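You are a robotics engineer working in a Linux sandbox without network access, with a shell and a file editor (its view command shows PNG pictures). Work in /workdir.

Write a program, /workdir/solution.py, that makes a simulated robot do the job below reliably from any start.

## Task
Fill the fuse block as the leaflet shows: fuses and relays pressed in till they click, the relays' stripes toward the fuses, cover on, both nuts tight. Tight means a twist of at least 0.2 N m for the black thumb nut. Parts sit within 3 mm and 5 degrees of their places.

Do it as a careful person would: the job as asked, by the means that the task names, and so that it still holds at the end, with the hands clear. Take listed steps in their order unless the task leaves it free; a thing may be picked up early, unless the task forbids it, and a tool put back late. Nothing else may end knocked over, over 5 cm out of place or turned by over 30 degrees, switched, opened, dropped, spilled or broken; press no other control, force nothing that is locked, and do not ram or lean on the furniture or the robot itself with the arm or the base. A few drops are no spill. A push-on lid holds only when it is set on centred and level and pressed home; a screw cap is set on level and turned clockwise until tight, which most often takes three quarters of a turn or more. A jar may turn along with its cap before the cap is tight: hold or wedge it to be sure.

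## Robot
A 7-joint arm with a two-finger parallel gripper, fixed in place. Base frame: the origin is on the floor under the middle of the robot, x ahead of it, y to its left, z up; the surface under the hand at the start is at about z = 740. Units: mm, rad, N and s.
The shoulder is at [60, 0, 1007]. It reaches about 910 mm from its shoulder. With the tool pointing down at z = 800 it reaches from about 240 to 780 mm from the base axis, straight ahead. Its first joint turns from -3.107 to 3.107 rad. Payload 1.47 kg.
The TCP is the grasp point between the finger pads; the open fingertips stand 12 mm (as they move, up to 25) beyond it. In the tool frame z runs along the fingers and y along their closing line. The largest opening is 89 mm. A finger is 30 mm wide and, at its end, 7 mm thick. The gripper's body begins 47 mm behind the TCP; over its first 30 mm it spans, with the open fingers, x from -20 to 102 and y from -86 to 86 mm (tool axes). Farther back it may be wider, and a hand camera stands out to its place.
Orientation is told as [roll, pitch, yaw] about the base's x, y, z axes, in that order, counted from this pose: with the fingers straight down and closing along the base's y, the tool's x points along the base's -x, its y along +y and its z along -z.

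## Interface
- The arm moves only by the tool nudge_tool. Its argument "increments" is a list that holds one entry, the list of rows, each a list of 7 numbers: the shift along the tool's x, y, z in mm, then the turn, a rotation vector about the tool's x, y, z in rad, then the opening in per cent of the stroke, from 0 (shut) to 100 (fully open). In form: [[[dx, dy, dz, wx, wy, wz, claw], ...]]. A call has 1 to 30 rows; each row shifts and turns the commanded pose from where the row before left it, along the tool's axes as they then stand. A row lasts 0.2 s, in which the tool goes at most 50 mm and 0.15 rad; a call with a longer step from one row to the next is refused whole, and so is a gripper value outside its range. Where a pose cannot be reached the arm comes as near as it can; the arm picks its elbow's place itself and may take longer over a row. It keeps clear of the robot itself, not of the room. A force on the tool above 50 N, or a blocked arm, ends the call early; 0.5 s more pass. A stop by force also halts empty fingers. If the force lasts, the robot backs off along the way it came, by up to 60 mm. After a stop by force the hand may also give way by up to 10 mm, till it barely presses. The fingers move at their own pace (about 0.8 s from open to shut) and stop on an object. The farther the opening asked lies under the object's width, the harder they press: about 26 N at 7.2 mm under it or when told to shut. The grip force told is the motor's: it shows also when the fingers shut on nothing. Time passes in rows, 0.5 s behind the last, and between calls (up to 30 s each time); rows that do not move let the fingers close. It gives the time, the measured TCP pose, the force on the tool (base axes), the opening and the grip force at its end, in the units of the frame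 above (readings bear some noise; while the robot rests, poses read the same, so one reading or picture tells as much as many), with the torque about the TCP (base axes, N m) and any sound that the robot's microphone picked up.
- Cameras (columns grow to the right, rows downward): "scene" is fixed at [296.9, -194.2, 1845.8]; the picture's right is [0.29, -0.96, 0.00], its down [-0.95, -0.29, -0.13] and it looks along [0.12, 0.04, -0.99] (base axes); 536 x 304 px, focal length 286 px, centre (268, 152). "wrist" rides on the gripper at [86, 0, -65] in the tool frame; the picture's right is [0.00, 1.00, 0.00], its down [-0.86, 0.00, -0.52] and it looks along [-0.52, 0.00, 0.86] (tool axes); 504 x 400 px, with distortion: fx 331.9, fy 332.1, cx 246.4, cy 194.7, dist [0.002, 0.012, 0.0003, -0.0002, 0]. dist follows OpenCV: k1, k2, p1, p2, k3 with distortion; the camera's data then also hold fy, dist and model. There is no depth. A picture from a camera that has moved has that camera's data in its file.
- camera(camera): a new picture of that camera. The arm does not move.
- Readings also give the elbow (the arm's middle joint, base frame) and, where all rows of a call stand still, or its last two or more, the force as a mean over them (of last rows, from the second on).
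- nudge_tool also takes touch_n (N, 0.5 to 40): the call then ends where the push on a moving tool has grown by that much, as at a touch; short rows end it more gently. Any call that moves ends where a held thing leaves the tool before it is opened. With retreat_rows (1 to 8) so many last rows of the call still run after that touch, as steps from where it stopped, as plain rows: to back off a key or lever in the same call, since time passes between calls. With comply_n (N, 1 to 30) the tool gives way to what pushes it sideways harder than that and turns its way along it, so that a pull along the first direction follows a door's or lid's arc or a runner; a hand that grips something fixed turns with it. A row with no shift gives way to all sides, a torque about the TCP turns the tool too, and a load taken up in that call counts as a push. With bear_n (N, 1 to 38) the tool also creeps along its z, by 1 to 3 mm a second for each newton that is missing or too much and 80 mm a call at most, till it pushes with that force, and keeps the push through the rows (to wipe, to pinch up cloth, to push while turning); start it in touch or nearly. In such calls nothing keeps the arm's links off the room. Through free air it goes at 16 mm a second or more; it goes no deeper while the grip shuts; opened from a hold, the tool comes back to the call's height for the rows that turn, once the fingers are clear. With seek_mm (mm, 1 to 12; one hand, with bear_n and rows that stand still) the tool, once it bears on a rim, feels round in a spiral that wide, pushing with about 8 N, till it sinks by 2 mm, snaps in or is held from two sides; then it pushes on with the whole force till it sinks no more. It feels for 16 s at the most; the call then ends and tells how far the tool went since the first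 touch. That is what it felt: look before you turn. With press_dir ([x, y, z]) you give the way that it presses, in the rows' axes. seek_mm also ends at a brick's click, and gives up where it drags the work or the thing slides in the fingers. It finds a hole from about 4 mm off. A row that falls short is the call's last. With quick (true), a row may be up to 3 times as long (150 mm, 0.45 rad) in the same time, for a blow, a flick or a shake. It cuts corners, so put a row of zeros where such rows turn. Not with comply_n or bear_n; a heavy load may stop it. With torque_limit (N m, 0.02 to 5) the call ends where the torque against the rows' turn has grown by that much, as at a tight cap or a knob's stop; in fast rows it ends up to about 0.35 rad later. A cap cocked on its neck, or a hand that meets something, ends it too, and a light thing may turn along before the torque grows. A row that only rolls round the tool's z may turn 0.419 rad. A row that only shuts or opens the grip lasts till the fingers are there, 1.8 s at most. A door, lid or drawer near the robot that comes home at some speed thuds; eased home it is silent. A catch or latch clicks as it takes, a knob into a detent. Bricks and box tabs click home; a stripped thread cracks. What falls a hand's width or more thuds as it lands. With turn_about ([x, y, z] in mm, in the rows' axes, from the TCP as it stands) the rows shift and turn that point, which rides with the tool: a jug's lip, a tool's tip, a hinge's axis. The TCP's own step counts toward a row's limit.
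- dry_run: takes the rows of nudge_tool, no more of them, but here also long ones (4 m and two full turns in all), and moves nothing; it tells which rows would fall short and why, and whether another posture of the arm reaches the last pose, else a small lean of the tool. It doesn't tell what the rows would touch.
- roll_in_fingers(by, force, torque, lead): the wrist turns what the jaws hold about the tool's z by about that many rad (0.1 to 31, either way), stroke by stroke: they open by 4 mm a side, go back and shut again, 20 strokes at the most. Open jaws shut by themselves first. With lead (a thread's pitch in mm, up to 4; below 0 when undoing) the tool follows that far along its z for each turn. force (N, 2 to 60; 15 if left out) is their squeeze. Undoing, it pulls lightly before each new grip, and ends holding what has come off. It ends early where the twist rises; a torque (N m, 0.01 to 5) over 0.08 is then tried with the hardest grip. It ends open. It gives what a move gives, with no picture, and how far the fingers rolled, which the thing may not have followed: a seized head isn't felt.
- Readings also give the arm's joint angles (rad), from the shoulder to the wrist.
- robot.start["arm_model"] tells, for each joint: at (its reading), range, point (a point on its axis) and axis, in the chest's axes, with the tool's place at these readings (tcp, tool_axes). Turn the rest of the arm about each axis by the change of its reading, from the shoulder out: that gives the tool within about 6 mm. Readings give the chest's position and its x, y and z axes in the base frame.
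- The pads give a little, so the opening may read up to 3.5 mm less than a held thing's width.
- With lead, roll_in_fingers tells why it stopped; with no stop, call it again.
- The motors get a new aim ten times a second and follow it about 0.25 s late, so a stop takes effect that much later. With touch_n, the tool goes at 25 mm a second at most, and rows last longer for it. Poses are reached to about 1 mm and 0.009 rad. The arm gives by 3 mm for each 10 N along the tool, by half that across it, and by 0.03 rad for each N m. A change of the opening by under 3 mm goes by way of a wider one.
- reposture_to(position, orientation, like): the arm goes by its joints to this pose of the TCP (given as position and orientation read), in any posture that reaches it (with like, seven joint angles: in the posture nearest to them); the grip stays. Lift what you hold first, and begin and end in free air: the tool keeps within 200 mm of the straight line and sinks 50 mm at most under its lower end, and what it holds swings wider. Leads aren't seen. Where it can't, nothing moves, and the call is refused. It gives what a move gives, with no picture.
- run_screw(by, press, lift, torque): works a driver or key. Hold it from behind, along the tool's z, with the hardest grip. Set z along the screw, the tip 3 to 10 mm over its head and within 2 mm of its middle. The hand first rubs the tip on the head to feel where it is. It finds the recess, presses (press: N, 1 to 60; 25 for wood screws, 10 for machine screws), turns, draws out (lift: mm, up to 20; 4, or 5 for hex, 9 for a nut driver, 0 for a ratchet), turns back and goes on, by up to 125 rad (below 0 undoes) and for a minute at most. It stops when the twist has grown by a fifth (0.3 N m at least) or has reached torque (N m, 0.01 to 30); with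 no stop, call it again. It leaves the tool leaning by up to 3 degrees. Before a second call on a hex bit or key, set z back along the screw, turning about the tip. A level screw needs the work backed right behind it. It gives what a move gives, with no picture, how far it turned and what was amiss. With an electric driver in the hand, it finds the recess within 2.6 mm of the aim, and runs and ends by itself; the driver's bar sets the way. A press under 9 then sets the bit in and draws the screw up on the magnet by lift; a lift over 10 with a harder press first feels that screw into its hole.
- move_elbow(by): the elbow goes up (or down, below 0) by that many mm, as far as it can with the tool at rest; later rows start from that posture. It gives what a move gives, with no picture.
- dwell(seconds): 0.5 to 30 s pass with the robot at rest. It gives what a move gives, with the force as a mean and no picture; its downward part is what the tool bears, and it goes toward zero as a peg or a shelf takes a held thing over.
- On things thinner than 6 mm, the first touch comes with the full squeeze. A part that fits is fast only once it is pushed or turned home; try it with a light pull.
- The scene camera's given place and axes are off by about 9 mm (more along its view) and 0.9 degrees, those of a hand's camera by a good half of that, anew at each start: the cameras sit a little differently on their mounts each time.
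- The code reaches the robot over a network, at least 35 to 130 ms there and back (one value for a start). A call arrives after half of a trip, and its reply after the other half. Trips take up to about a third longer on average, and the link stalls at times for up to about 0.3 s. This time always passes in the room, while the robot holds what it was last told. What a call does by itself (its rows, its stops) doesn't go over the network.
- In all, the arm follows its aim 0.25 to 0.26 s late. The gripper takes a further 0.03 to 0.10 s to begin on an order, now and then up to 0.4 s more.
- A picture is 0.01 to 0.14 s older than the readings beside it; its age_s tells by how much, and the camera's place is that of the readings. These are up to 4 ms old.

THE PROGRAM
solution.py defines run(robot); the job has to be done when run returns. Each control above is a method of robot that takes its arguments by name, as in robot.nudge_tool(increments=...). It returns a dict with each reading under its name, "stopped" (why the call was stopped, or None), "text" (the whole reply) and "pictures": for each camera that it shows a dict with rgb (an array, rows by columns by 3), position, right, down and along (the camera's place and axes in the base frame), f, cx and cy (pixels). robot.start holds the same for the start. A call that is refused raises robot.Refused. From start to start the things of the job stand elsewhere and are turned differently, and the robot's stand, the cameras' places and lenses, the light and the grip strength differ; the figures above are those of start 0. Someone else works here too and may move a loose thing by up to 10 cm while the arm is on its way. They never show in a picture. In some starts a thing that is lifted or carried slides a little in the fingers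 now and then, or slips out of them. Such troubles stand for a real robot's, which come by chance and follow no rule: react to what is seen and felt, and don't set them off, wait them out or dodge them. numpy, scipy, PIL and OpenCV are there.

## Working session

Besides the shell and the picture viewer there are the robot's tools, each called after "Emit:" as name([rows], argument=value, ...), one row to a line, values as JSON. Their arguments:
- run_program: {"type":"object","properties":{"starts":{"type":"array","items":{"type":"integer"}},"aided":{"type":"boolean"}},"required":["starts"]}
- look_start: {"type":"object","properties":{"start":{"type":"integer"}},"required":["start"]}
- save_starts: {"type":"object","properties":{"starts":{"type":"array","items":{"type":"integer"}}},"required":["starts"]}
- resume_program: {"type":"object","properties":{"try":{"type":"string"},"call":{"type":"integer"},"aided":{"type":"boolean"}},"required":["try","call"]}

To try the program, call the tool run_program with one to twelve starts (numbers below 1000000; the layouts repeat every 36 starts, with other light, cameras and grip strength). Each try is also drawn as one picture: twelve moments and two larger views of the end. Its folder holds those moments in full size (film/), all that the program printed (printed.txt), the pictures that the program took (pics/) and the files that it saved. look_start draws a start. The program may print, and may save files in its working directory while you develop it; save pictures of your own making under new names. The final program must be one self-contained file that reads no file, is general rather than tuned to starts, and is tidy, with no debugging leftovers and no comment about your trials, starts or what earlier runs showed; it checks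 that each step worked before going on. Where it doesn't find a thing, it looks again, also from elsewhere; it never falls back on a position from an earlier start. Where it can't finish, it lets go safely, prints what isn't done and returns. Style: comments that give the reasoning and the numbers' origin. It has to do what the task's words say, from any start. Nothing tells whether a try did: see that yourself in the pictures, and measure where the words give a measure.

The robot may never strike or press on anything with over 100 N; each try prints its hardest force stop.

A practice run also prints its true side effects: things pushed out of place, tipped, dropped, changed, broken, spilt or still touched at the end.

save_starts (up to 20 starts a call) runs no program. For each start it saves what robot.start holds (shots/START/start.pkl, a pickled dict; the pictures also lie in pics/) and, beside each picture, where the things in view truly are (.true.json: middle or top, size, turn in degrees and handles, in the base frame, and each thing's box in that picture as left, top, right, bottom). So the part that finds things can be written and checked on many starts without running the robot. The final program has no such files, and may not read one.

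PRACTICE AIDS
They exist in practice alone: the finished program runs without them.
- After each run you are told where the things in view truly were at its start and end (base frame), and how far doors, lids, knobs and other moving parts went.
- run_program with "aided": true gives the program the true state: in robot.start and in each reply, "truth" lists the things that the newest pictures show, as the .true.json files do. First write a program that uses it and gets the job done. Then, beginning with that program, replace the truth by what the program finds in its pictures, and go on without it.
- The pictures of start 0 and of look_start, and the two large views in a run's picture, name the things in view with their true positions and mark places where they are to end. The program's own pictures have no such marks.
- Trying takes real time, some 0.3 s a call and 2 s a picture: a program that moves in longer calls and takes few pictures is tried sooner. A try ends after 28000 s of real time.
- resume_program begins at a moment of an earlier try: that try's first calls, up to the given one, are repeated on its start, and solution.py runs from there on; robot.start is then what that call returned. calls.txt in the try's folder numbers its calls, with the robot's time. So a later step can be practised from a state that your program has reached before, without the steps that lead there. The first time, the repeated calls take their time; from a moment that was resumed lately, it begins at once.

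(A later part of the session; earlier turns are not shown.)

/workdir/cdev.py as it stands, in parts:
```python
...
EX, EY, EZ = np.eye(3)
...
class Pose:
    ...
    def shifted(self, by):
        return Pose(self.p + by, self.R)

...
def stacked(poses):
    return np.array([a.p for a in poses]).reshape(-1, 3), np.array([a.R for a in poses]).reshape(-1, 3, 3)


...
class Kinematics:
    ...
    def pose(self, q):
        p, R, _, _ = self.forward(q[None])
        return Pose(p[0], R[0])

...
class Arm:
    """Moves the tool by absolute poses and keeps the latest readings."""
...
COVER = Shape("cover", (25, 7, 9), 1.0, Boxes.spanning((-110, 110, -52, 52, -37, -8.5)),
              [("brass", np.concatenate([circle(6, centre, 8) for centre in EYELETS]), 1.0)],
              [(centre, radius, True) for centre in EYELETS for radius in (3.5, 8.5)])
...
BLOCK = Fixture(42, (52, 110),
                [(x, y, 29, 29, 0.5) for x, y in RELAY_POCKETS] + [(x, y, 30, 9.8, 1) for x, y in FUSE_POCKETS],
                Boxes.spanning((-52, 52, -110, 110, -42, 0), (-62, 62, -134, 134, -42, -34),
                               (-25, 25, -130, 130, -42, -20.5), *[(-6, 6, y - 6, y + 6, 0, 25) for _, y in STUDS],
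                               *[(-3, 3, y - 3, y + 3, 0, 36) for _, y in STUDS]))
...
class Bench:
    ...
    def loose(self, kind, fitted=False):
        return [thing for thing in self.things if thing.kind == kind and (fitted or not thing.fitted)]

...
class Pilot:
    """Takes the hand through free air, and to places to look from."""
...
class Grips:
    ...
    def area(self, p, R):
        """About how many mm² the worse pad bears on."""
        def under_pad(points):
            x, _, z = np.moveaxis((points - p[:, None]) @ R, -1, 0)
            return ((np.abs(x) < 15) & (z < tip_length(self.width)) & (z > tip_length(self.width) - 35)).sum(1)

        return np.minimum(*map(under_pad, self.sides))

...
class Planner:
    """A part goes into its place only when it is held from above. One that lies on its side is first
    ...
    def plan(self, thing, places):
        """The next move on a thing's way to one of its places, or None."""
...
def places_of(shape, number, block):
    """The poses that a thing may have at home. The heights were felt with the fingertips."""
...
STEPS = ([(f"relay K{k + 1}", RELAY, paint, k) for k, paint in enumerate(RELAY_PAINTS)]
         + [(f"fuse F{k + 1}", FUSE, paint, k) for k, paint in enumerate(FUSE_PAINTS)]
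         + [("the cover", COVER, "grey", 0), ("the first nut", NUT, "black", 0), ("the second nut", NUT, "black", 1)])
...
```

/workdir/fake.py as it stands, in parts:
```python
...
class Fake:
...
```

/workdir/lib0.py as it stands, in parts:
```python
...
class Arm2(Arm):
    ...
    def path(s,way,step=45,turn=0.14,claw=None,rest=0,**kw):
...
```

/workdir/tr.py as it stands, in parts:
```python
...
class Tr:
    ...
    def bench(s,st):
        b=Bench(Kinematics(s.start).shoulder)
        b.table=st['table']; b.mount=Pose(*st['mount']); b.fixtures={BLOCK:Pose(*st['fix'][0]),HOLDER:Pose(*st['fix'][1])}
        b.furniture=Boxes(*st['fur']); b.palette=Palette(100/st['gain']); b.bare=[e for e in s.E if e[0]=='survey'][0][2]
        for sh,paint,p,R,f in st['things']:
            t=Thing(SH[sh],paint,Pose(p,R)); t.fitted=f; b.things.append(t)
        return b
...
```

Emit:
run_program(starts=[37,39,41,42,44,45,46,47,48,49,53,54], aided=true)

```text
start 37: the program ran to its end; ended at 118 s after 90 calls; force stops 0; side effects: none; picture: runs/021_start37/film.png
truly, at the start (base frame, mm): clear cover middle [624.0, 160.0, 763.0], turned -128.0 degrees; black relay middle [647.0, -583.0, 760.0], turned -108.0 degrees; blue relay middle [431.0, -170.0, 760.0], turned -55.0 degrees; black relay middle [479.0, -386.0, 760.0], turned -107.0 degrees; white relay middle [399.0, -432.0, 760.0], turned 176.0 degrees; green blade fuse middle [712.0, -364.0, 744.0], turned 122.0 degrees; yellow blade fuse middle [527.0, -229.0, 744.0], turned 89.0 degrees; red blade fuse middle [576.0, -316.0, 749.0], turned 93.0 degrees; orange blade fuse middle [480.0, -294.0, 744.0], turned 166.0 degrees; blue blade fuse middle [374.0, -493.0, 744.0], turned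 -173.0 degrees; yellow blade fuse middle [639.0, -318.0, 749.0], turned 90.0 degrees; orange blade fuse middle [513.0, -510.0, 744.0], turned -60.0 degrees; green blade fuse middle [534.0, -639.0, 744.0], turned -130.0 degrees; black thumb nut middle [514.0, -55.0, 747.0], turned 156.0 degrees; black thumb nut middle [709.0, -181.0, 747.0], turned -147.0 degrees
truly, at the end (base frame, mm): clear cover middle [624.0, 160.0, 763.0], turned -128.0 degrees; black relay middle [647.0, -583.0, 760.0], turned -108.0 degrees; blue relay middle [431.0, -170.0, 760.0], turned -55.0 degrees; black relay middle [479.0, -386.0, 760.0], turned -107.0 degrees; white relay middle [399.0, -432.0, 760.0], turned 176.0 degrees; green blade fuse middle [712.0, -364.0, 744.0], turned 122.0 degrees; yellow blade fuse middle [527.0, -229.0, 744.0], turned 89.0 degrees; red blade fuse middle [576.0, -316.0, 749.0], turned 93.0 degrees; orange blade fuse middle [480.0, -294.0, 744.0], turned 166.0 degrees; blue blade fuse middle [374.0, -493.0, 744.0], turned -173.0 degrees; yellow blade fuse middle [639.0, -318.0, 749.0], turned 90.0 degrees; orange blade fuse middle [513.0, -510.0, 744.0], turned -60.0 degrees; green blade fuse middle [534.0, -639.0, 744.0], turned -130.0 degrees; black thumb nut middle [514.0, -55.0, 747.0], turned 156.0 degrees; black thumb nut middle [709.0, -181.0, 747.0], turned -147.0 degrees
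All parts clicked, the cover is on and both nuts are tight.

start 39: the program ran to its end; ended at 112 s after 83 calls; force stops 0; side effects: none; picture: runs/021_start39/film.png
truly, at the start (base frame, mm): clear cover middle [548.0, 383.0, 763.0], turned -57.0 degrees; black relay middle [444.0, -19.0, 760.0], turned 137.0 degrees; blue relay middle [708.0, -333.0, 760.0], turned 55.0 degrees; black relay middle [322.0, -185.0, 760.0], turned 139.0 degrees; white relay middle [427.0, -183.0, 760.0], turned 159.0 degrees; green blade fuse middle [381.0, -251.0, 744.0], turned -72.0 degrees; yellow blade fuse middle [583.0, -119.0, 749.0], turned -90.0 degrees; red blade fuse middle [462.0, -341.0, 744.0], turned 64.0 degrees; orange blade fuse middle [451.0, -248.0, 744.0], turned 19.0 degrees; blue blade fuse middle [646.0, -397.0, 744.0], turned 163.0 degrees; yellow blade fuse middle [496.0, -395.0, 744.0], turned 79.0 degrees; orange blade fuse middle [664.0, -192.0, 744.0], turned -120.0 degrees; green blade fuse middle [341.0, -77.0, 744.0], turned -180.0 degrees; black thumb nut middle [659.0, -36.0, 747.0], turned -37.0 degrees; black thumb nut middle [442.0, 136.0, 747.0], turned 75.0 degrees
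truly, at the end (base frame, mm): clear cover middle [548.0, 383.0, 763.0], turned -57.0 degrees; black relay middle [444.0, -19.0, 760.0], turned 137.0 degrees; blue relay middle [708.0, -333.0, 760.0], turned 55.0 degrees; black relay middle [322.0, -185.0, 760.0], turned 139.0 degrees; white relay middle [427.0, -183.0, 760.0], turned 159.0 degrees; green blade fuse middle [381.0, -251.0, 744.0], turned -72.0 degrees; yellow blade fuse middle [583.0, -119.0, 749.0], turned -90.0 degrees; red blade fuse middle [462.0, -341.0, 744.0], turned 64.0 degrees; orange blade fuse middle [451.0, -248.0, 744.0], turned 19.0 degrees; blue blade fuse middle [646.0, -397.0, 744.0], turned 163.0 degrees; yellow blade fuse middle [496.0, -395.0, 744.0], turned 79.0 degrees; orange blade fuse middle [664.0, -192.0, 744.0], turned -120.0 degrees; green blade fuse middle [341.0, -77.0, 744.0], turned -180.0 degrees; black thumb nut middle [659.0, -36.0, 747.0], turned -37.0 degrees; black thumb nut middle [442.0, 136.0, 747.0], turned 75.0 degrees
All parts clicked, the cover is on and both nuts are tight.

start 41: the program ran to its end; ended at 116 s after 85 calls; force stops 0; side effects: none; picture: runs/021_start41/film.png
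truly, at the start (base frame, mm): clear cover middle [407.0, 176.0, 763.0], turned 3.0 degrees; black relay middle [485.0, -111.0, 760.0], turned -117.0 degrees; blue relay middle [523.0, -382.0, 760.0], turned 1.0 degrees; black relay middle [719.0, -199.0, 760.0], turned -67.0 degrees; white relay middle [769.0, -355.0, 760.0], turned -20.0 degrees; green blade fuse middle [557.0, -192.0, 753.0], turned 0.0 degrees; yellow blade fuse middle [385.0, -176.0, 744.0], turned 87.0 degrees; red blade fuse middle [424.0, -259.0, 744.0], turned -134.0 degrees; orange blade fuse middle [686.0, -210.0, 747.0], turned 128.0 degrees; blue blade fuse middle [600.0, -518.0, 744.0], turned -56.0 degrees; yellow blade fuse middle [717.0, -41.0, 744.0], turned -162.0 degrees; orange blade fuse middle [723.0, -498.0, 744.0], turned -17.0 degrees; green blade fuse middle [743.0, -145.0, 744.0], turned -85.0 degrees; black thumb nut middle [431.0, -131.0, 747.0], turned -5.0 degrees; black thumb nut middle [457.0, 49.0, 747.0], turned -41.0 degrees
truly, at the end (base frame, mm): clear cover middle [407.0, 176.0, 763.0], turned 3.0 degrees; black relay middle [485.0, -111.0, 760.0], turned -117.0 degrees; blue relay middle [523.0, -382.0, 760.0], turned 1.0 degrees; black relay middle [719.0, -199.0, 760.0], turned -67.0 degrees; white relay middle [769.0, -355.0, 760.0], turned -20.0 degrees; green blade fuse middle [557.0, -192.0, 753.0], turned 0.0 degrees; yellow blade fuse middle [385.0, -176.0, 744.0], turned 87.0 degrees; red blade fuse middle [424.0, -259.0, 744.0], turned -134.0 degrees; orange blade fuse middle [686.0, -210.0, 747.0], turned 128.0 degrees; blue blade fuse middle [600.0, -518.0, 744.0], turned -56.0 degrees; yellow blade fuse middle [717.0, -41.0, 744.0],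 turned -162.0 degrees; orange blade fuse middle [723.0, -498.0, 744.0], turned -17.0 degrees; green blade fuse middle [743.0, -145.0, 744.0], turned -85.0 degrees; black thumb nut middle [431.0, -131.0, 747.0], turned -5.0 degrees; black thumb nut middle [457.0, 49.0, 747.0], turned -41.0 degrees
All parts clicked, the cover is on and both nuts are tight.

start 42: the program ran to its end; ended at 112 s after 84 calls; force stops 0; side effects: none; picture: runs/021_start42/film.png
truly, at the start (base frame, mm): clear cover middle [648.0, 324.0, 763.0], turned -109.0 degrees; black relay middle [457.0, -93.0, 760.0], turned -177.0 degrees; blue relay middle [459.0, -215.0, 760.0], turned 141.0 degrees; black relay middle [691.0, -64.0, 760.0], turned -29.0 degrees; white relay middle [741.0, -262.0, 760.0], turned -50.0 degrees; green blade fuse middle [692.0, -186.0, 744.0], turned 34.0 degrees; yellow blade fuse middle [507.0, -458.0, 744.0], turned -125.0 degrees; red blade fuse middle [507.0, -393.0, 744.0], turned 121.0 degrees; orange blade fuse middle [430.0, 14.0, 744.0], turned 56.0 degrees; blue blade fuse middle [393.0, -202.0, 744.0], turned 7.0 degrees; yellow blade fuse middle [728.0, -379.0, 744.0], turned -165.0 degrees; orange blade fuse middle [472.0, 65.0, 744.0], turned 97.0 degrees; green blade fuse middle [676.0, 71.0, 744.0], turned 34.0 degrees; black thumb nut middle [420.0, 152.0, 747.0], turned 146.0 degrees; black thumb nut middle [424.0, 306.0, 747.0], turned 153.0 degrees
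truly, at the end (base frame, mm): clear cover middle [648.0, 324.0, 763.0], turned -109.0 degrees; black relay middle [457.0, -93.0, 760.0], turned -177.0 degrees; blue relay middle [459.0, -215.0, 760.0], turned 141.0 degrees; black relay middle [691.0, -64.0, 760.0], turned -29.0 degrees; white relay middle [741.0, -262.0, 760.0], turned -50.0 degrees; green blade fuse middle [692.0, -186.0, 744.0], turned 34.0 degrees; yellow blade fuse middle [507.0, -458.0, 744.0], turned -125.0 degrees; red blade fuse middle [507.0, -393.0, 744.0], turned 121.0 degrees; orange blade fuse middle [430.0, 14.0, 744.0], turned 56.0 degrees; blue blade fuse middle [393.0, -202.0, 744.0], turned 7.0 degrees; yellow blade fuse middle [728.0, -379.0, 744.0], turned -165.0 degrees; orange blade fuse middle [472.0, 65.0, 744.0], turned 97.0 degrees; green blade fuse middle [676.0, 71.0, 744.0], turned 34.0 degrees; black thumb nut middle [420.0, 152.0, 747.0], turned 146.0 degrees; black thumb nut middle [424.0, 306.0, 747.0], turned 153.0 degrees
All parts clicked, the cover is on and both nuts are tight.

start 44: the program ran to its end; ended at 112 s after 85 calls; force stops 0; side effects: none; picture: runs/021_start44/film.png
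truly, at the start (base frame, mm): clear cover middle [648.0, 235.0, 763.0], turned 90.0 degrees; black relay middle [434.0, -433.0, 760.0], turned 139.0 degrees; blue relay middle [361.0, -171.0, 760.0], turned -23.0 degrees; black relay middle [446.0, -129.0, 760.0], turned -132.0 degrees; white relay middle [665.0, -412.0, 754.0], turned -109.0 degrees; green blade fuse middle [305.0, -110.0, 744.0], turned -8.0 degrees; yellow blade fuse middle [608.0, -214.0, 749.0], turned 90.0 degrees; red blade fuse middle [602.0, -485.0, 744.0], turned 40.0 degrees; orange blade fuse middle [470.0, -375.0, 744.0], turned -90.0 degrees; blue blade fuse middle [717.0, -382.0, 744.0], turned -63.0 degrees; yellow blade fuse middle [425.0, -227.0, 744.0], turned 111.0 degrees; orange blade fuse middle [680.0, -112.0, 744.0], turned -34.0 degrees; green blade fuse middle [420.0, -494.0, 744.0], turned -153.0 degrees; black thumb nut middle [397.0, -1.0, 747.0], turned -71.0 degrees; black thumb nut middle [525.0, 118.0, 747.0], turned -20.0 degrees
truly, at the end (base frame, mm): clear cover middle [648.0, 235.0, 763.0], turned 90.0 degrees; black relay middle [434.0, -433.0, 760.0], turned 139.0 degrees; blue relay middle [361.0, -171.0, 760.0], turned -23.0 degrees; black relay middle [446.0, -129.0, 760.0], turned -132.0 degrees; white relay middle [665.0, -412.0, 754.0], turned -109.0 degrees; green blade fuse middle [305.0, -110.0, 744.0], turned -8.0 degrees; yellow blade fuse middle [608.0, -214.0, 749.0], turned 90.0 degrees; red blade fuse middle [602.0, -485.0, 744.0], turned 40.0 degrees; orange blade fuse middle [470.0, -375.0, 744.0], turned -90.0 degrees; blue blade fuse middle [717.0, -382.0, 744.0], turned -63.0 degrees; yellow blade fuse middle [425.0, -227.0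, 744.0], turned 111.0 degrees; orange blade fuse middle [680.0, -112.0, 744.0], turned -34.0 degrees; green blade fuse middle [420.0, -494.0, 744.0], turned -153.0 degrees; black thumb nut middle [397.0, -1.0, 747.0], turned -71.0 degrees; black thumb nut middle [525.0, 118.0, 747.0], turned -20.0 degrees
All parts clicked, the cover is on and both nuts are tight.

start 45: the program ran to its end; ended at 115 s after 86 calls; force stops 0; side effects: none; picture: runs/021_start45/film.png
truly, at the start (base frame, mm): clear cover middle [587.0, 175.0, 763.0], turned 177.0 degrees; black relay middle [522.0, -95.0, 760.0], turned 144.0 degrees; blue relay middle [512.0, -501.0, 760.0], turned 94.0 degrees; black relay middle [490.0, -310.0, 754.0], turned -138.0 degrees; white relay middle [735.0, -216.0, 754.0], turned 73.0 degrees; green blade fuse middle [386.0, -391.0, 744.0], turned -73.0 degrees; yellow blade fuse middle [510.0, -193.0, 744.0], turned 37.0 degrees; red blade fuse middle [562.0, -528.0, 744.0], turned 174.0 degrees; orange blade fuse middle [404.0, -325.0, 744.0], turned -163.0 degrees; blue blade fuse middle [448.0, -189.0, 744.0], turned 137.0 degrees; yellow blade fuse middle [694.0, -282.0, 744.0], turned -118.0 degrees; orange blade fuse middle [707.0, -354.0, 744.0], turned -153.0 degrees; green blade fuse middle [644.0, -506.0, 744.0], turned -167.0 degrees; black thumb nut middle [463.0, -125.0, 747.0], turned 32.0 degrees; black thumb nut middle [605.0, 292.0, 747.0], turned -99.0 degrees
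truly, at the end (base frame, mm): clear cover middle [587.0, 175.0, 763.0], turned 177.0 degrees; black relay middle [522.0, -95.0, 760.0], turned 144.0 degrees; blue relay middle [512.0, -501.0, 760.0], turned 94.0 degrees; black relay middle [490.0, -310.0, 754.0], turned -138.0 degrees; white relay middle [735.0, -216.0, 754.0], turned 73.0 degrees; green blade fuse middle [386.0, -391.0, 744.0], turned -73.0 degrees; yellow blade fuse middle [510.0, -193.0, 744.0], turned 37.0 degrees; red blade fuse middle [562.0, -528.0, 744.0], turned 174.0 degrees; orange blade fuse middle [404.0, -325.0, 744.0], turned -163.0 degrees; blue blade fuse middle [448.0, -189.0, 744.0], turned 137.0 degrees; yellow blade fuse middle [694.0, -282.0, 744.0], turned -118.0 degrees; orange blade fuse middle [707.0, -354.0, 744.0], turned -153.0 degrees; green blade fuse middle [644.0, -506.0, 744.0], turned -167.0 degrees; black thumb nut middle [463.0, -125.0, 747.0], turned 32.0 degrees; black thumb nut middle [605.0, 292.0, 747.0], turned -99.0 degrees
All parts clicked, the cover is on and both nuts are tight.

start 46: the program ran to its end; ended at 114 s after 85 calls; force stops 0; side effects: none; picture: runs/021_start46/film.png
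truly, at the start (base frame, mm): clear cover middle [591.0, 514.0, 763.0], turned -83.0 degrees; black relay middle [678.0, 24.0, 760.0], turned -41.0 degrees; blue relay middle [387.0, -122.0, 760.0], turned -99.0 degrees; black relay middle [467.0, 23.0, 760.0], turned -155.0 degrees; white relay middle [438.0, 149.0, 760.0], turned -115.0 degrees; green blade fuse middle [701.0, 99.0, 744.0], turned -159.0 degrees; yellow blade fuse middle [761.0, -56.0, 744.0], turned 144.0 degrees; red blade fuse middle [573.0, -175.0, 744.0], turned 129.0 degrees; orange blade fuse middle [649.0, 109.0, 748.0], turned 172.0 degrees; blue blade fuse middle [409.0, -18.0, 744.0], turned 171.0 degrees; yellow blade fuse middle [682.0, 175.0, 744.0], turned -65.0 degrees; orange blade fuse middle [689.0, -190.0, 744.0], turned -15.0 degrees; green blade fuse middle [439.0, -88.0, 744.0], turned -89.0 degrees; black thumb nut middle [414.0, 226.0, 747.0], turned 168.0 degrees; black thumb nut middle [351.0, 413.0, 747.0], turned 110.0 degrees
truly, at the end (base frame, mm): clear cover middle [591.0, 514.0, 763.0], turned -83.0 degrees; black relay middle [678.0, 24.0, 760.0], turned -41.0 degrees; blue relay middle [387.0, -122.0, 760.0], turned -99.0 degrees; black relay middle [467.0, 23.0, 760.0], turned -155.0 degrees; white relay middle [438.0, 149.0, 760.0], turned -115.0 degrees; green blade fuse middle [701.0, 99.0, 744.0], turned -159.0 degrees; yellow blade fuse middle [761.0, -56.0, 744.0], turned 144.0 degrees; red blade fuse middle [573.0, -175.0, 744.0], turned 129.0 degrees; orange blade fuse middle [649.0, 109.0, 748.0], turned 172.0 degrees; blue blade fuse middle [409.0, -18.0, 744.0], turned 171.0 degrees; yellow blade fuse middle [682.0, 175.0, 744.0], turned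 -65.0 degrees; orange blade fuse middle [689.0, -190.0, 744.0], turned -15.0 degrees; green blade fuse middle [439.0, -88.0, 744.0], turned -89.0 degrees; black thumb nut middle [414.0, 226.0, 747.0], turned 168.0 degrees; black thumb nut middle [351.0, 413.0, 747.0], turned 110.0 degrees
All parts clicked, the cover is on and both nuts are tight.

start 47: the program ran to its end; ended at 112 s after 84 calls; force stops 0; side effects: none; picture: runs/021_start47/film.png
truly, at the start (base frame, mm): clear cover middle [691.0, 345.0, 763.0], turned -159.0 degrees; black relay middle [722.0, -81.0, 760.0], turned 103.0 degrees; blue relay middle [567.0, -165.0, 760.0], turned 110.0 degrees; black relay middle [687.0, -456.0, 754.0], turned 36.0 degrees; white relay middle [712.0, -358.0, 754.0], turned -82.0 degrees; green blade fuse middle [618.0, -485.0, 744.0], turned 178.0 degrees; yellow blade fuse middle [496.0, -152.0, 744.0], turned 149.0 degrees; red blade fuse middle [426.0, -309.0, 744.0], turned 17.0 degrees; orange blade fuse middle [558.0, -453.0, 744.0], turned 16.0 degrees; blue blade fuse middle [712.0, -259.0, 744.0], turned -133.0 degrees; yellow blade fuse middle [743.0, -163.0, 744.0], turned -148.0 degrees; orange blade fuse middle [372.0, -108.0, 744.0], turned 123.0 degrees; green blade fuse middle [480.0, -41.0, 744.0], turned 59.0 degrees; black thumb nut middle [756.0, 28.0, 747.0], turned -103.0 degrees; black thumb nut middle [610.0, 186.0, 747.0], turned -57.0 degrees
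truly, at the end (base frame, mm): clear cover middle [691.0, 345.0, 763.0], turned -159.0 degrees; black relay middle [722.0, -81.0, 760.0], turned 103.0 degrees; blue relay middle [567.0, -165.0, 760.0], turned 110.0 degrees; black relay middle [687.0, -456.0, 754.0], turned 36.0 degrees; white relay middle [712.0, -358.0, 754.0], turned -82.0 degrees; green blade fuse middle [618.0, -485.0, 744.0], turned 178.0 degrees; yellow blade fuse middle [496.0, -152.0, 744.0], turned 149.0 degrees; red blade fuse middle [426.0, -309.0, 744.0], turned 17.0 degrees; orange blade fuse middle [558.0, -453.0, 744.0], turned 16.0 degrees; blue blade fuse middle [712.0, -259.0, 744.0], turned -133.0 degrees; yellow blade fuse middle [743.0, -163.0, 744.0], turned -148.0 degrees; orange blade fuse middle [372.0, -108.0, 744.0], turned 123.0 degrees; green blade fuse middle [480.0, -41.0, 744.0], turned 59.0 degrees; black thumb nut middle [756.0, 28.0, 747.0], turned -103.0 degrees; black thumb nut middle [610.0, 186.0, 747.0], turned -57.0 degrees
All parts clicked, the cover is on and both nuts are tight.

start 48: the program ran to its end; ended at 126 s after 85 calls; force stops 0; side effects: none; picture: runs/021_start48/film.png
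truly, at the start (base frame, mm): clear cover middle [589.0, 192.0, 763.0], turned -93.0 degrees; black relay middle [645.0, -206.0, 760.0], turned -131.0 degrees; blue relay middle [698.0, -289.0, 760.0], turned -160.0 degrees; black relay middle [669.0, -515.0, 760.0], turned -150.0 degrees; white relay middle [633.0, -398.0, 760.0], turned 134.0 degrees; green blade fuse middle [422.0, -50.0, 744.0], turned 110.0 degrees; yellow blade fuse middle [610.0, -525.0, 744.0], turned 19.0 degrees; red blade fuse middle [424.0, -303.0, 744.0], turned 158.0 degrees; orange blade fuse middle [346.0, -241.0, 744.0], turned -177.0 degrees; blue blade fuse middle [578.0, -217.0, 749.0], turned 91.0 degrees; yellow blade fuse middle [696.0, -132.0, 744.0], turned -4.0 degrees; orange blade fuse middle [367.0, -167.0, 744.0], turned 156.0 degrees; green blade fuse middle [452.0, -215.0, 744.0], turned -78.0 degrees; black thumb nut middle [428.0, 66.0, 747.0], turned -149.0 degrees; black thumb nut middle [369.0, 4.0, 747.0], turned 120.0 degrees
truly, at the end (base frame, mm): clear cover middle [589.0, 192.0, 763.0], turned -93.0 degrees; black relay middle [645.0, -206.0, 760.0], turned -131.0 degrees; blue relay middle [698.0, -289.0, 760.0], turned -160.0 degrees; black relay middle [669.0, -515.0, 760.0], turned -150.0 degrees; white relay middle [633.0, -398.0, 760.0], turned 134.0 degrees; green blade fuse middle [422.0, -50.0, 744.0], turned 110.0 degrees; yellow blade fuse middle [610.0, -525.0, 744.0], turned 19.0 degrees; red blade fuse middle [424.0, -303.0, 744.0], turned 158.0 degrees; orange blade fuse middle [346.0, -241.0, 744.0], turned -177.0 degrees; blue blade fuse middle [578.0, -217.0, 749.0], turned 91.0 degrees; yellow blade fuse middle [696.0, -132.0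, 744.0], turned -4.0 degrees; orange blade fuse middle [367.0, -167.0, 744.0], turned 156.0 degrees; green blade fuse middle [452.0, -215.0, 744.0], turned -78.0 degrees; black thumb nut middle [428.0, 66.0, 747.0], turned -149.0 degrees; black thumb nut middle [369.0, 4.0, 747.0], turned 120.0 degrees
All parts clicked, the cover is on and both nuts are tight.

start 49: the program ran to its end; ended at 111 s after 85 calls; force stops 0; side effects: none; picture: runs/021_start49/film.png
truly, at the start (base frame, mm): clear cover middle [661.0, 362.0, 763.0], turned 109.0 degrees; black relay middle [423.0, -357.0, 760.0], turned -155.0 degrees; blue relay middle [336.0, -164.0, 760.0], turned -41.0 degrees; black relay middle [481.0, -406.0, 754.0], turned 148.0 degrees; white relay middle [396.0, 86.0, 760.0], turned -22.0 degrees; green blade fuse middle [295.0, -5.0, 744.0], turned 7.0 degrees; yellow blade fuse middle [395.0, -182.0, 744.0], turned 109.0 degrees; red blade fuse middle [438.0, -244.0, 744.0], turned -87.0 degrees; orange blade fuse middle [426.0, -100.0, 744.0], turned 157.0 degrees; blue blade fuse middle [732.0, -73.0, 744.0], turned -94.0 degrees; yellow blade fuse middle [500.0, -51.0, 750.0], turned 0.0 degrees; orange blade fuse middle [733.0, -357.0, 744.0], turned 108.0 degrees; green blade fuse middle [720.0, 39.0, 744.0], turned 144.0 degrees; black thumb nut middle [386.0, 183.0, 747.0], turned 62.0 degrees; black thumb nut middle [349.0, 296.0, 747.0], turned 58.0 degrees
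truly, at the end (base frame, mm): clear cover middle [661.0, 362.0, 763.0], turned 109.0 degrees; black relay middle [423.0, -357.0, 760.0], turned -155.0 degrees; blue relay middle [336.0, -164.0, 760.0], turned -41.0 degrees; black relay middle [481.0, -406.0, 754.0], turned 148.0 degrees; white relay middle [396.0, 86.0, 760.0], turned -22.0 degrees; green blade fuse middle [295.0, -5.0, 744.0], turned 7.0 degrees; yellow blade fuse middle [395.0, -182.0, 744.0], turned 109.0 degrees; red blade fuse middle [438.0, -244.0, 744.0], turned -87.0 degrees; orange blade fuse middle [426.0, -100.0, 744.0], turned 157.0 degrees; blue blade fuse middle [732.0, -73.0, 744.0], turned -94.0 degrees; yellow blade fuse middle [500.0, -51.0, 750.0], turned 0.0 degrees; orange blade fuse middle [733.0, -357.0, 744.0], turned 108.0 degrees; green blade fuse middle [720.0, 39.0, 744.0], turned 144.0 degrees; black thumb nut middle [386.0, 183.0, 747.0], turned 62.0 degrees; black thumb nut middle [349.0, 296.0, 747.0], turned 58.0 degrees
All parts clicked, the cover is on and both nuts are tight.

start 53: the program ran to its end; ended at 124 s after 87 calls; force stops 0; side effects: none; picture: runs/021_start53/film.png
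truly, at the start (base frame, mm): clear cover middle [721.0, 479.0, 763.0], turned -144.0 degrees; black relay middle [441.0, 113.0, 760.0], turned -119.0 degrees; blue relay middle [617.0, -326.0, 760.0], turned -88.0 degrees; black relay middle [363.0, 20.0, 760.0], turned 51.0 degrees; white relay middle [469.0, -222.0, 760.0], turned 74.0 degrees; green blade fuse middle [670.0, -144.0, 744.0], turned -28.0 degrees; yellow blade fuse middle [694.0, 110.0, 744.0], turned 111.0 degrees; red blade fuse middle [498.0, 29.0, 749.0], turned 0.0 degrees; orange blade fuse middle [706.0, -25.0, 744.0], turned -3.0 degrees; blue blade fuse middle [720.0, -242.0, 744.0], turned 52.0 degrees; yellow blade fuse middle [436.0, 182.0, 744.0], turned 11.0 degrees; orange blade fuse middle [427.0, -145.0, 744.0], turned -162.0 degrees; green blade fuse middle [635.0, -25.0, 744.0], turned 30.0 degrees; black thumb nut middle [555.0, 403.0, 747.0], turned 171.0 degrees; black thumb nut middle [406.0, 400.0, 747.0], turned 30.0 degrees
truly, at the end (base frame, mm): clear cover middle [721.0, 479.0, 763.0], turned -144.0 degrees; black relay middle [441.0, 113.0, 760.0], turned -119.0 degrees; blue relay middle [617.0, -326.0, 760.0], turned -88.0 degrees; black relay middle [363.0, 20.0, 760.0], turned 51.0 degrees; white relay middle [469.0, -222.0, 760.0], turned 74.0 degrees; green blade fuse middle [670.0, -144.0, 744.0], turned -28.0 degrees; yellow blade fuse middle [694.0, 110.0, 744.0], turned 111.0 degrees; red blade fuse middle [498.0, 29.0, 749.0], turned 0.0 degrees; orange blade fuse middle [706.0, -25.0, 744.0], turned -3.0 degrees; blue blade fuse middle [720.0, -242.0, 744.0], turned 52.0 degrees; yellow blade fuse middle [436.0, 182.0, 744.0], turned 11.0 degrees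; orange blade fuse middle [427.0, -145.0, 744.0], turned -162.0 degrees; green blade fuse middle [635.0, -25.0, 744.0], turned 30.0 degrees; black thumb nut middle [555.0, 403.0, 747.0], turned 171.0 degrees; black thumb nut middle [406.0, 400.0, 747.0], turned 30.0 degrees
All parts clicked, the cover is on and both nuts are tight.

start 54: the program ran to its end; ended at 118 s after 85 calls; force stops 0; side effects: none; picture: runs/021_start54/film.png
truly, at the start (base frame, mm): clear cover middle [548.0, 437.0, 763.0], turned -103.0 degrees; black relay middle [498.0, 126.0, 760.0], turned 45.0 degrees; blue relay middle [671.0, 20.0, 760.0], turned -112.0 degrees; black relay middle [663.0, 122.0, 760.0], turned -4.0 degrees; white relay middle [374.0, 171.0, 760.0], turned 151.0 degrees; green blade fuse middle [743.0, -127.0, 744.0], turned 93.0 degrees; yellow blade fuse middle [676.0, 236.0, 744.0], turned -37.0 degrees; red blade fuse middle [443.0, 201.0, 744.0], turned 50.0 degrees; orange blade fuse middle [454.0, 40.0, 744.0], turned 23.0 degrees; blue blade fuse middle [526.0, -279.0, 744.0], turned -55.0 degrees; yellow blade fuse middle [450.0, -17.0, 744.0], turned 163.0 degrees; orange blade fuse middle [666.0, -122.0, 744.0], turned 142.0 degrees; green blade fuse middle [759.0, -220.0, 744.0], turned -116.0 degrees; black thumb nut middle [429.0, 370.0, 747.0], turned -77.0 degrees; black thumb nut middle [382.0, 98.0, 747.0], turned 148.0 degrees
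truly, at the end (base frame, mm): clear cover middle [548.0, 437.0, 763.0], turned -103.0 degrees; black relay middle [498.0, 126.0, 760.0], turned 45.0 degrees; blue relay middle [671.0, 20.0, 760.0], turned -112.0 degrees; black relay middle [663.0, 122.0, 760.0], turned -4.0 degrees; white relay middle [374.0, 171.0, 760.0], turned 151.0 degrees; green blade fuse middle [743.0, -127.0, 744.0], turned 93.0 degrees; yellow blade fuse middle [676.0, 236.0, 744.0], turned -37.0 degrees; red blade fuse middle [443.0, 201.0, 744.0], turned 50.0 degrees; orange blade fuse middle [454.0, 40.0, 744.0], turned 23.0 degrees; blue blade fuse middle [526.0, -279.0, 744.0], turned -55.0 degrees; yellow blade fuse middle [450.0, -17.0, 744.0], turned 163.0 degrees; orange blade fuse middle [666.0, -122.0, 744.0], turned 142.0 degrees; green blade fuse middle [759.0, -220.0, 744.0], turned -116.0 degrees; black thumb nut middle [429.0, 370.0, 747.0], turned -77.0 degrees; black thumb nut middle [382.0, 98.0, 747.0], turned 148.0 degrees
All parts clicked, the cover is on and both nuts are tight.
```

```bash
cd /workdir
cat > tmp/pl2.py <<'E'
import sys,glob; sys.path.insert(0,'/workdir'); sys.path.insert(0,'/workdir/tmp')
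from tr import *
import cdev
from fake import Fake
def tilt(T): return int(round(np.degrees(np.arccos(np.clip(-T.R[2,2],-1,1)))*(1 if T.R[2,0]>-.01 else -1)))
def mid(t):
    c=t.shape.corners; return t.pose((c.min(0)+c.max(0))/2)
def setup(k):
    """k<36: old datasets; else newest traced run of that start"""
    if k<36:
        import pl; return pl.setup(k)+(None,)
    T=Tr(sorted(glob.glob(f'/workdir/runs/*_start{k}'))[0].split('/')[-1]); b=T.bench([e for e in T.E if e[0]=='survey'][0][1])
    f=Fake(k%36,cdev); f.start=dict(T.start); return b,Planner(Pilot(Arm(f),b),b),T
def detect(b,T):
    n=[e for e in T.E if e[0]=='survey'][0][1]['n']; tr={}
    for p in T.P[:n]:
        for t in p[5] or []: tr[(t['name'],*np.round(t['centre'][:2]))]=t
    left=[t for t in tr.values() if t['name'].split()[-1] in('fuse','relay','nut','cover')]; out=[]
    for th in b.things:
        m=[t for t in left if t['name'].endswith(th.shape.name) and (t['name'].startswith(th.paint) or th.shape is COVER) and np.linalg.norm(mid(th)-t['centre'])<8]
        if m:
            left.remove(m[0]); e=mid(th)-m[0]['centre']; a=np.degrees(np.arccos(np.clip(th.pose.R[2,2],-1,1)))
            if abs(a-m[0]['tilt'])>5 or np.abs(e).max()>3: out.append('%s e%s tilt %d/%d'%(th,e.round(1),a,m[0]['tilt']))
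        else: out.append('FALSE %s %s'%(th,mid(th).round()))
    return out+['MISSING %s %s %d'%(t['name'],t['centre'],t['tilt']) for t in left]
def describe(mv):
    if not hasattr(mv,'grips'): return 'push(%d c%.1f)'%(tilt(mv.tool),mv.cost)
    g=mv.grips; return '%s(w%.0f%s%s %d>%d A%d c%.1f)'%(mv.purpose,g.width,'' if g.firm else ' rough',' tight' if g.opening<g.width+5 else '',tilt(mv.tool),tilt(mv.end),g.area(*stacked([mv.tool]))[0],mv.cost)
if __name__=='__main__':
  for k in eval(sys.argv[1]):
    b,P,T=setup(k); print('==',k,*(detect(b,T) if T else ())); total=0
    for name,sh,paint,i in STEPS:
        c=b.loose((sh,paint))
        if not c: continue
        th=min(c,key=lambda t:np.linalg.norm(t.pose.p-b.fixtures[BLOCK].p)); out=[]; d=np.linalg.norm((th.pose.p-b.shoulder)[:2]); worst=0
        for step in range(6):
            mv=P.plan(th,places_of(sh,i,b.fixtures[BLOCK]))
            if not mv: out.append('NONE'); th.pose=places_of(sh,i,b.fixtures[BLOCK])[0]; break
            out.append(('[%s]'%mv.thing if mv.thing is not th else '')+describe(mv)); mv.thing.pose=mv.goal.shifted(-2*EZ*(mv.purpose=='slot')); worst=max(worst,mv.cost)
            if mv.purpose=='place': break
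        th.fitted=True; total+=len(out)
        if len(sys.argv)>2 or 'NONE' in out or len(out)>3 or worst>3.2 or 'push' in str(out): print('  %-12s d%d'%(th,d),*out)
    print('   moves',total)
E
python tmp/pl2.py "[37,39,41,42,44,45]" > tmp/a.txt 2>&1 & python tmp/pl2.py "[46,47,48,49,53,54]" > tmp/b.txt 2>&1; wait; cat tmp/a.txt tmp/b.txt
```

```text
== 37
  red fuse     d600 NONE
  orange fuse  d507 slot(w29 -38>52 A45 c3.7) place(w9 0>0 A261 c0.3)
   moves 27
== 39
  yellow fuse  d531 table(w34 rough 54>38 A9 c4.7) slot(w29 52>-38 A58 c1.7) place(w9 0>0 A261 c0.3)
   moves 26
== 41
   moves 30
== 42
   moves 26
== 44
   moves 30
== 45
  blue fuse    d426 slot(w29 -38>52 A45 c3.3) place(w9 0>0 A261 c0.3)
   moves 28
== 46
   moves 30
== 47
   moves 30
== 48
  blue fuse    d556 table(w34 rough 41>25 A7 c4.8) slot(w29 52>-38 A58 c1.6) place(w9 0>0 A261 c0.3)
   moves 28
== 49
  blue fuse    d675 table(w34 rough 25>25 A17 c3.6) slot(w29 52>-38 A58 c1.6) place(w9 0>0 A261 c0.3)
   moves 27
== 53
  green fuse   d579 table(w29 tight -25>-25 A25 c3.6) slot(w29 52>-38 A58 c1.9) place(w9 0>0 A348 c0.3)
   moves 31
== 54
  yellow fuse  d384 slot(w29 45>-45 A49 c3.2) place(w9 0>0 A261 c0.3)
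   moves 28
```

```bash
cd /workdir && ls && wc -l src/*.py && cat build.sh only.sh
```

```text
ba0.py
build.sh
cdev.py
core.py
dev.py
ds.py
exp.py
fake.py
fit0.py
fit1.py
lib0.py
mont.py
only.sh
pics
runs
shots
solution.py
src
start0
tmp
tr.py
trace.py
truth.py
vis0.py
  180 src/10_base.py
  202 src/20_hand.py
  138 src/30_shapes.py
  163 src/40_see.py
   94 src/50_fix.py
   81 src/52_paint.py
  225 src/54_find.py
  148 src/60_move.py
  217 src/70_plan.py
  184 src/75_work.py
  153 src/80_job.py
 1785 total
#!/bin/bash
# build.sh [extra files]: concatenates src into solution.py
cd /workdir; cat src/*.py > core.py; cat src/*.py "$@" > solution.py; cat src/*.py dev.py > cdev.py
#!/bin/bash
cd /workdir; sed "s/^ONLY=None/ONLY=$1/" trace.py > tmp/trace_only.py; ./build.sh tmp/trace_only.py; python -c "import solution"
```

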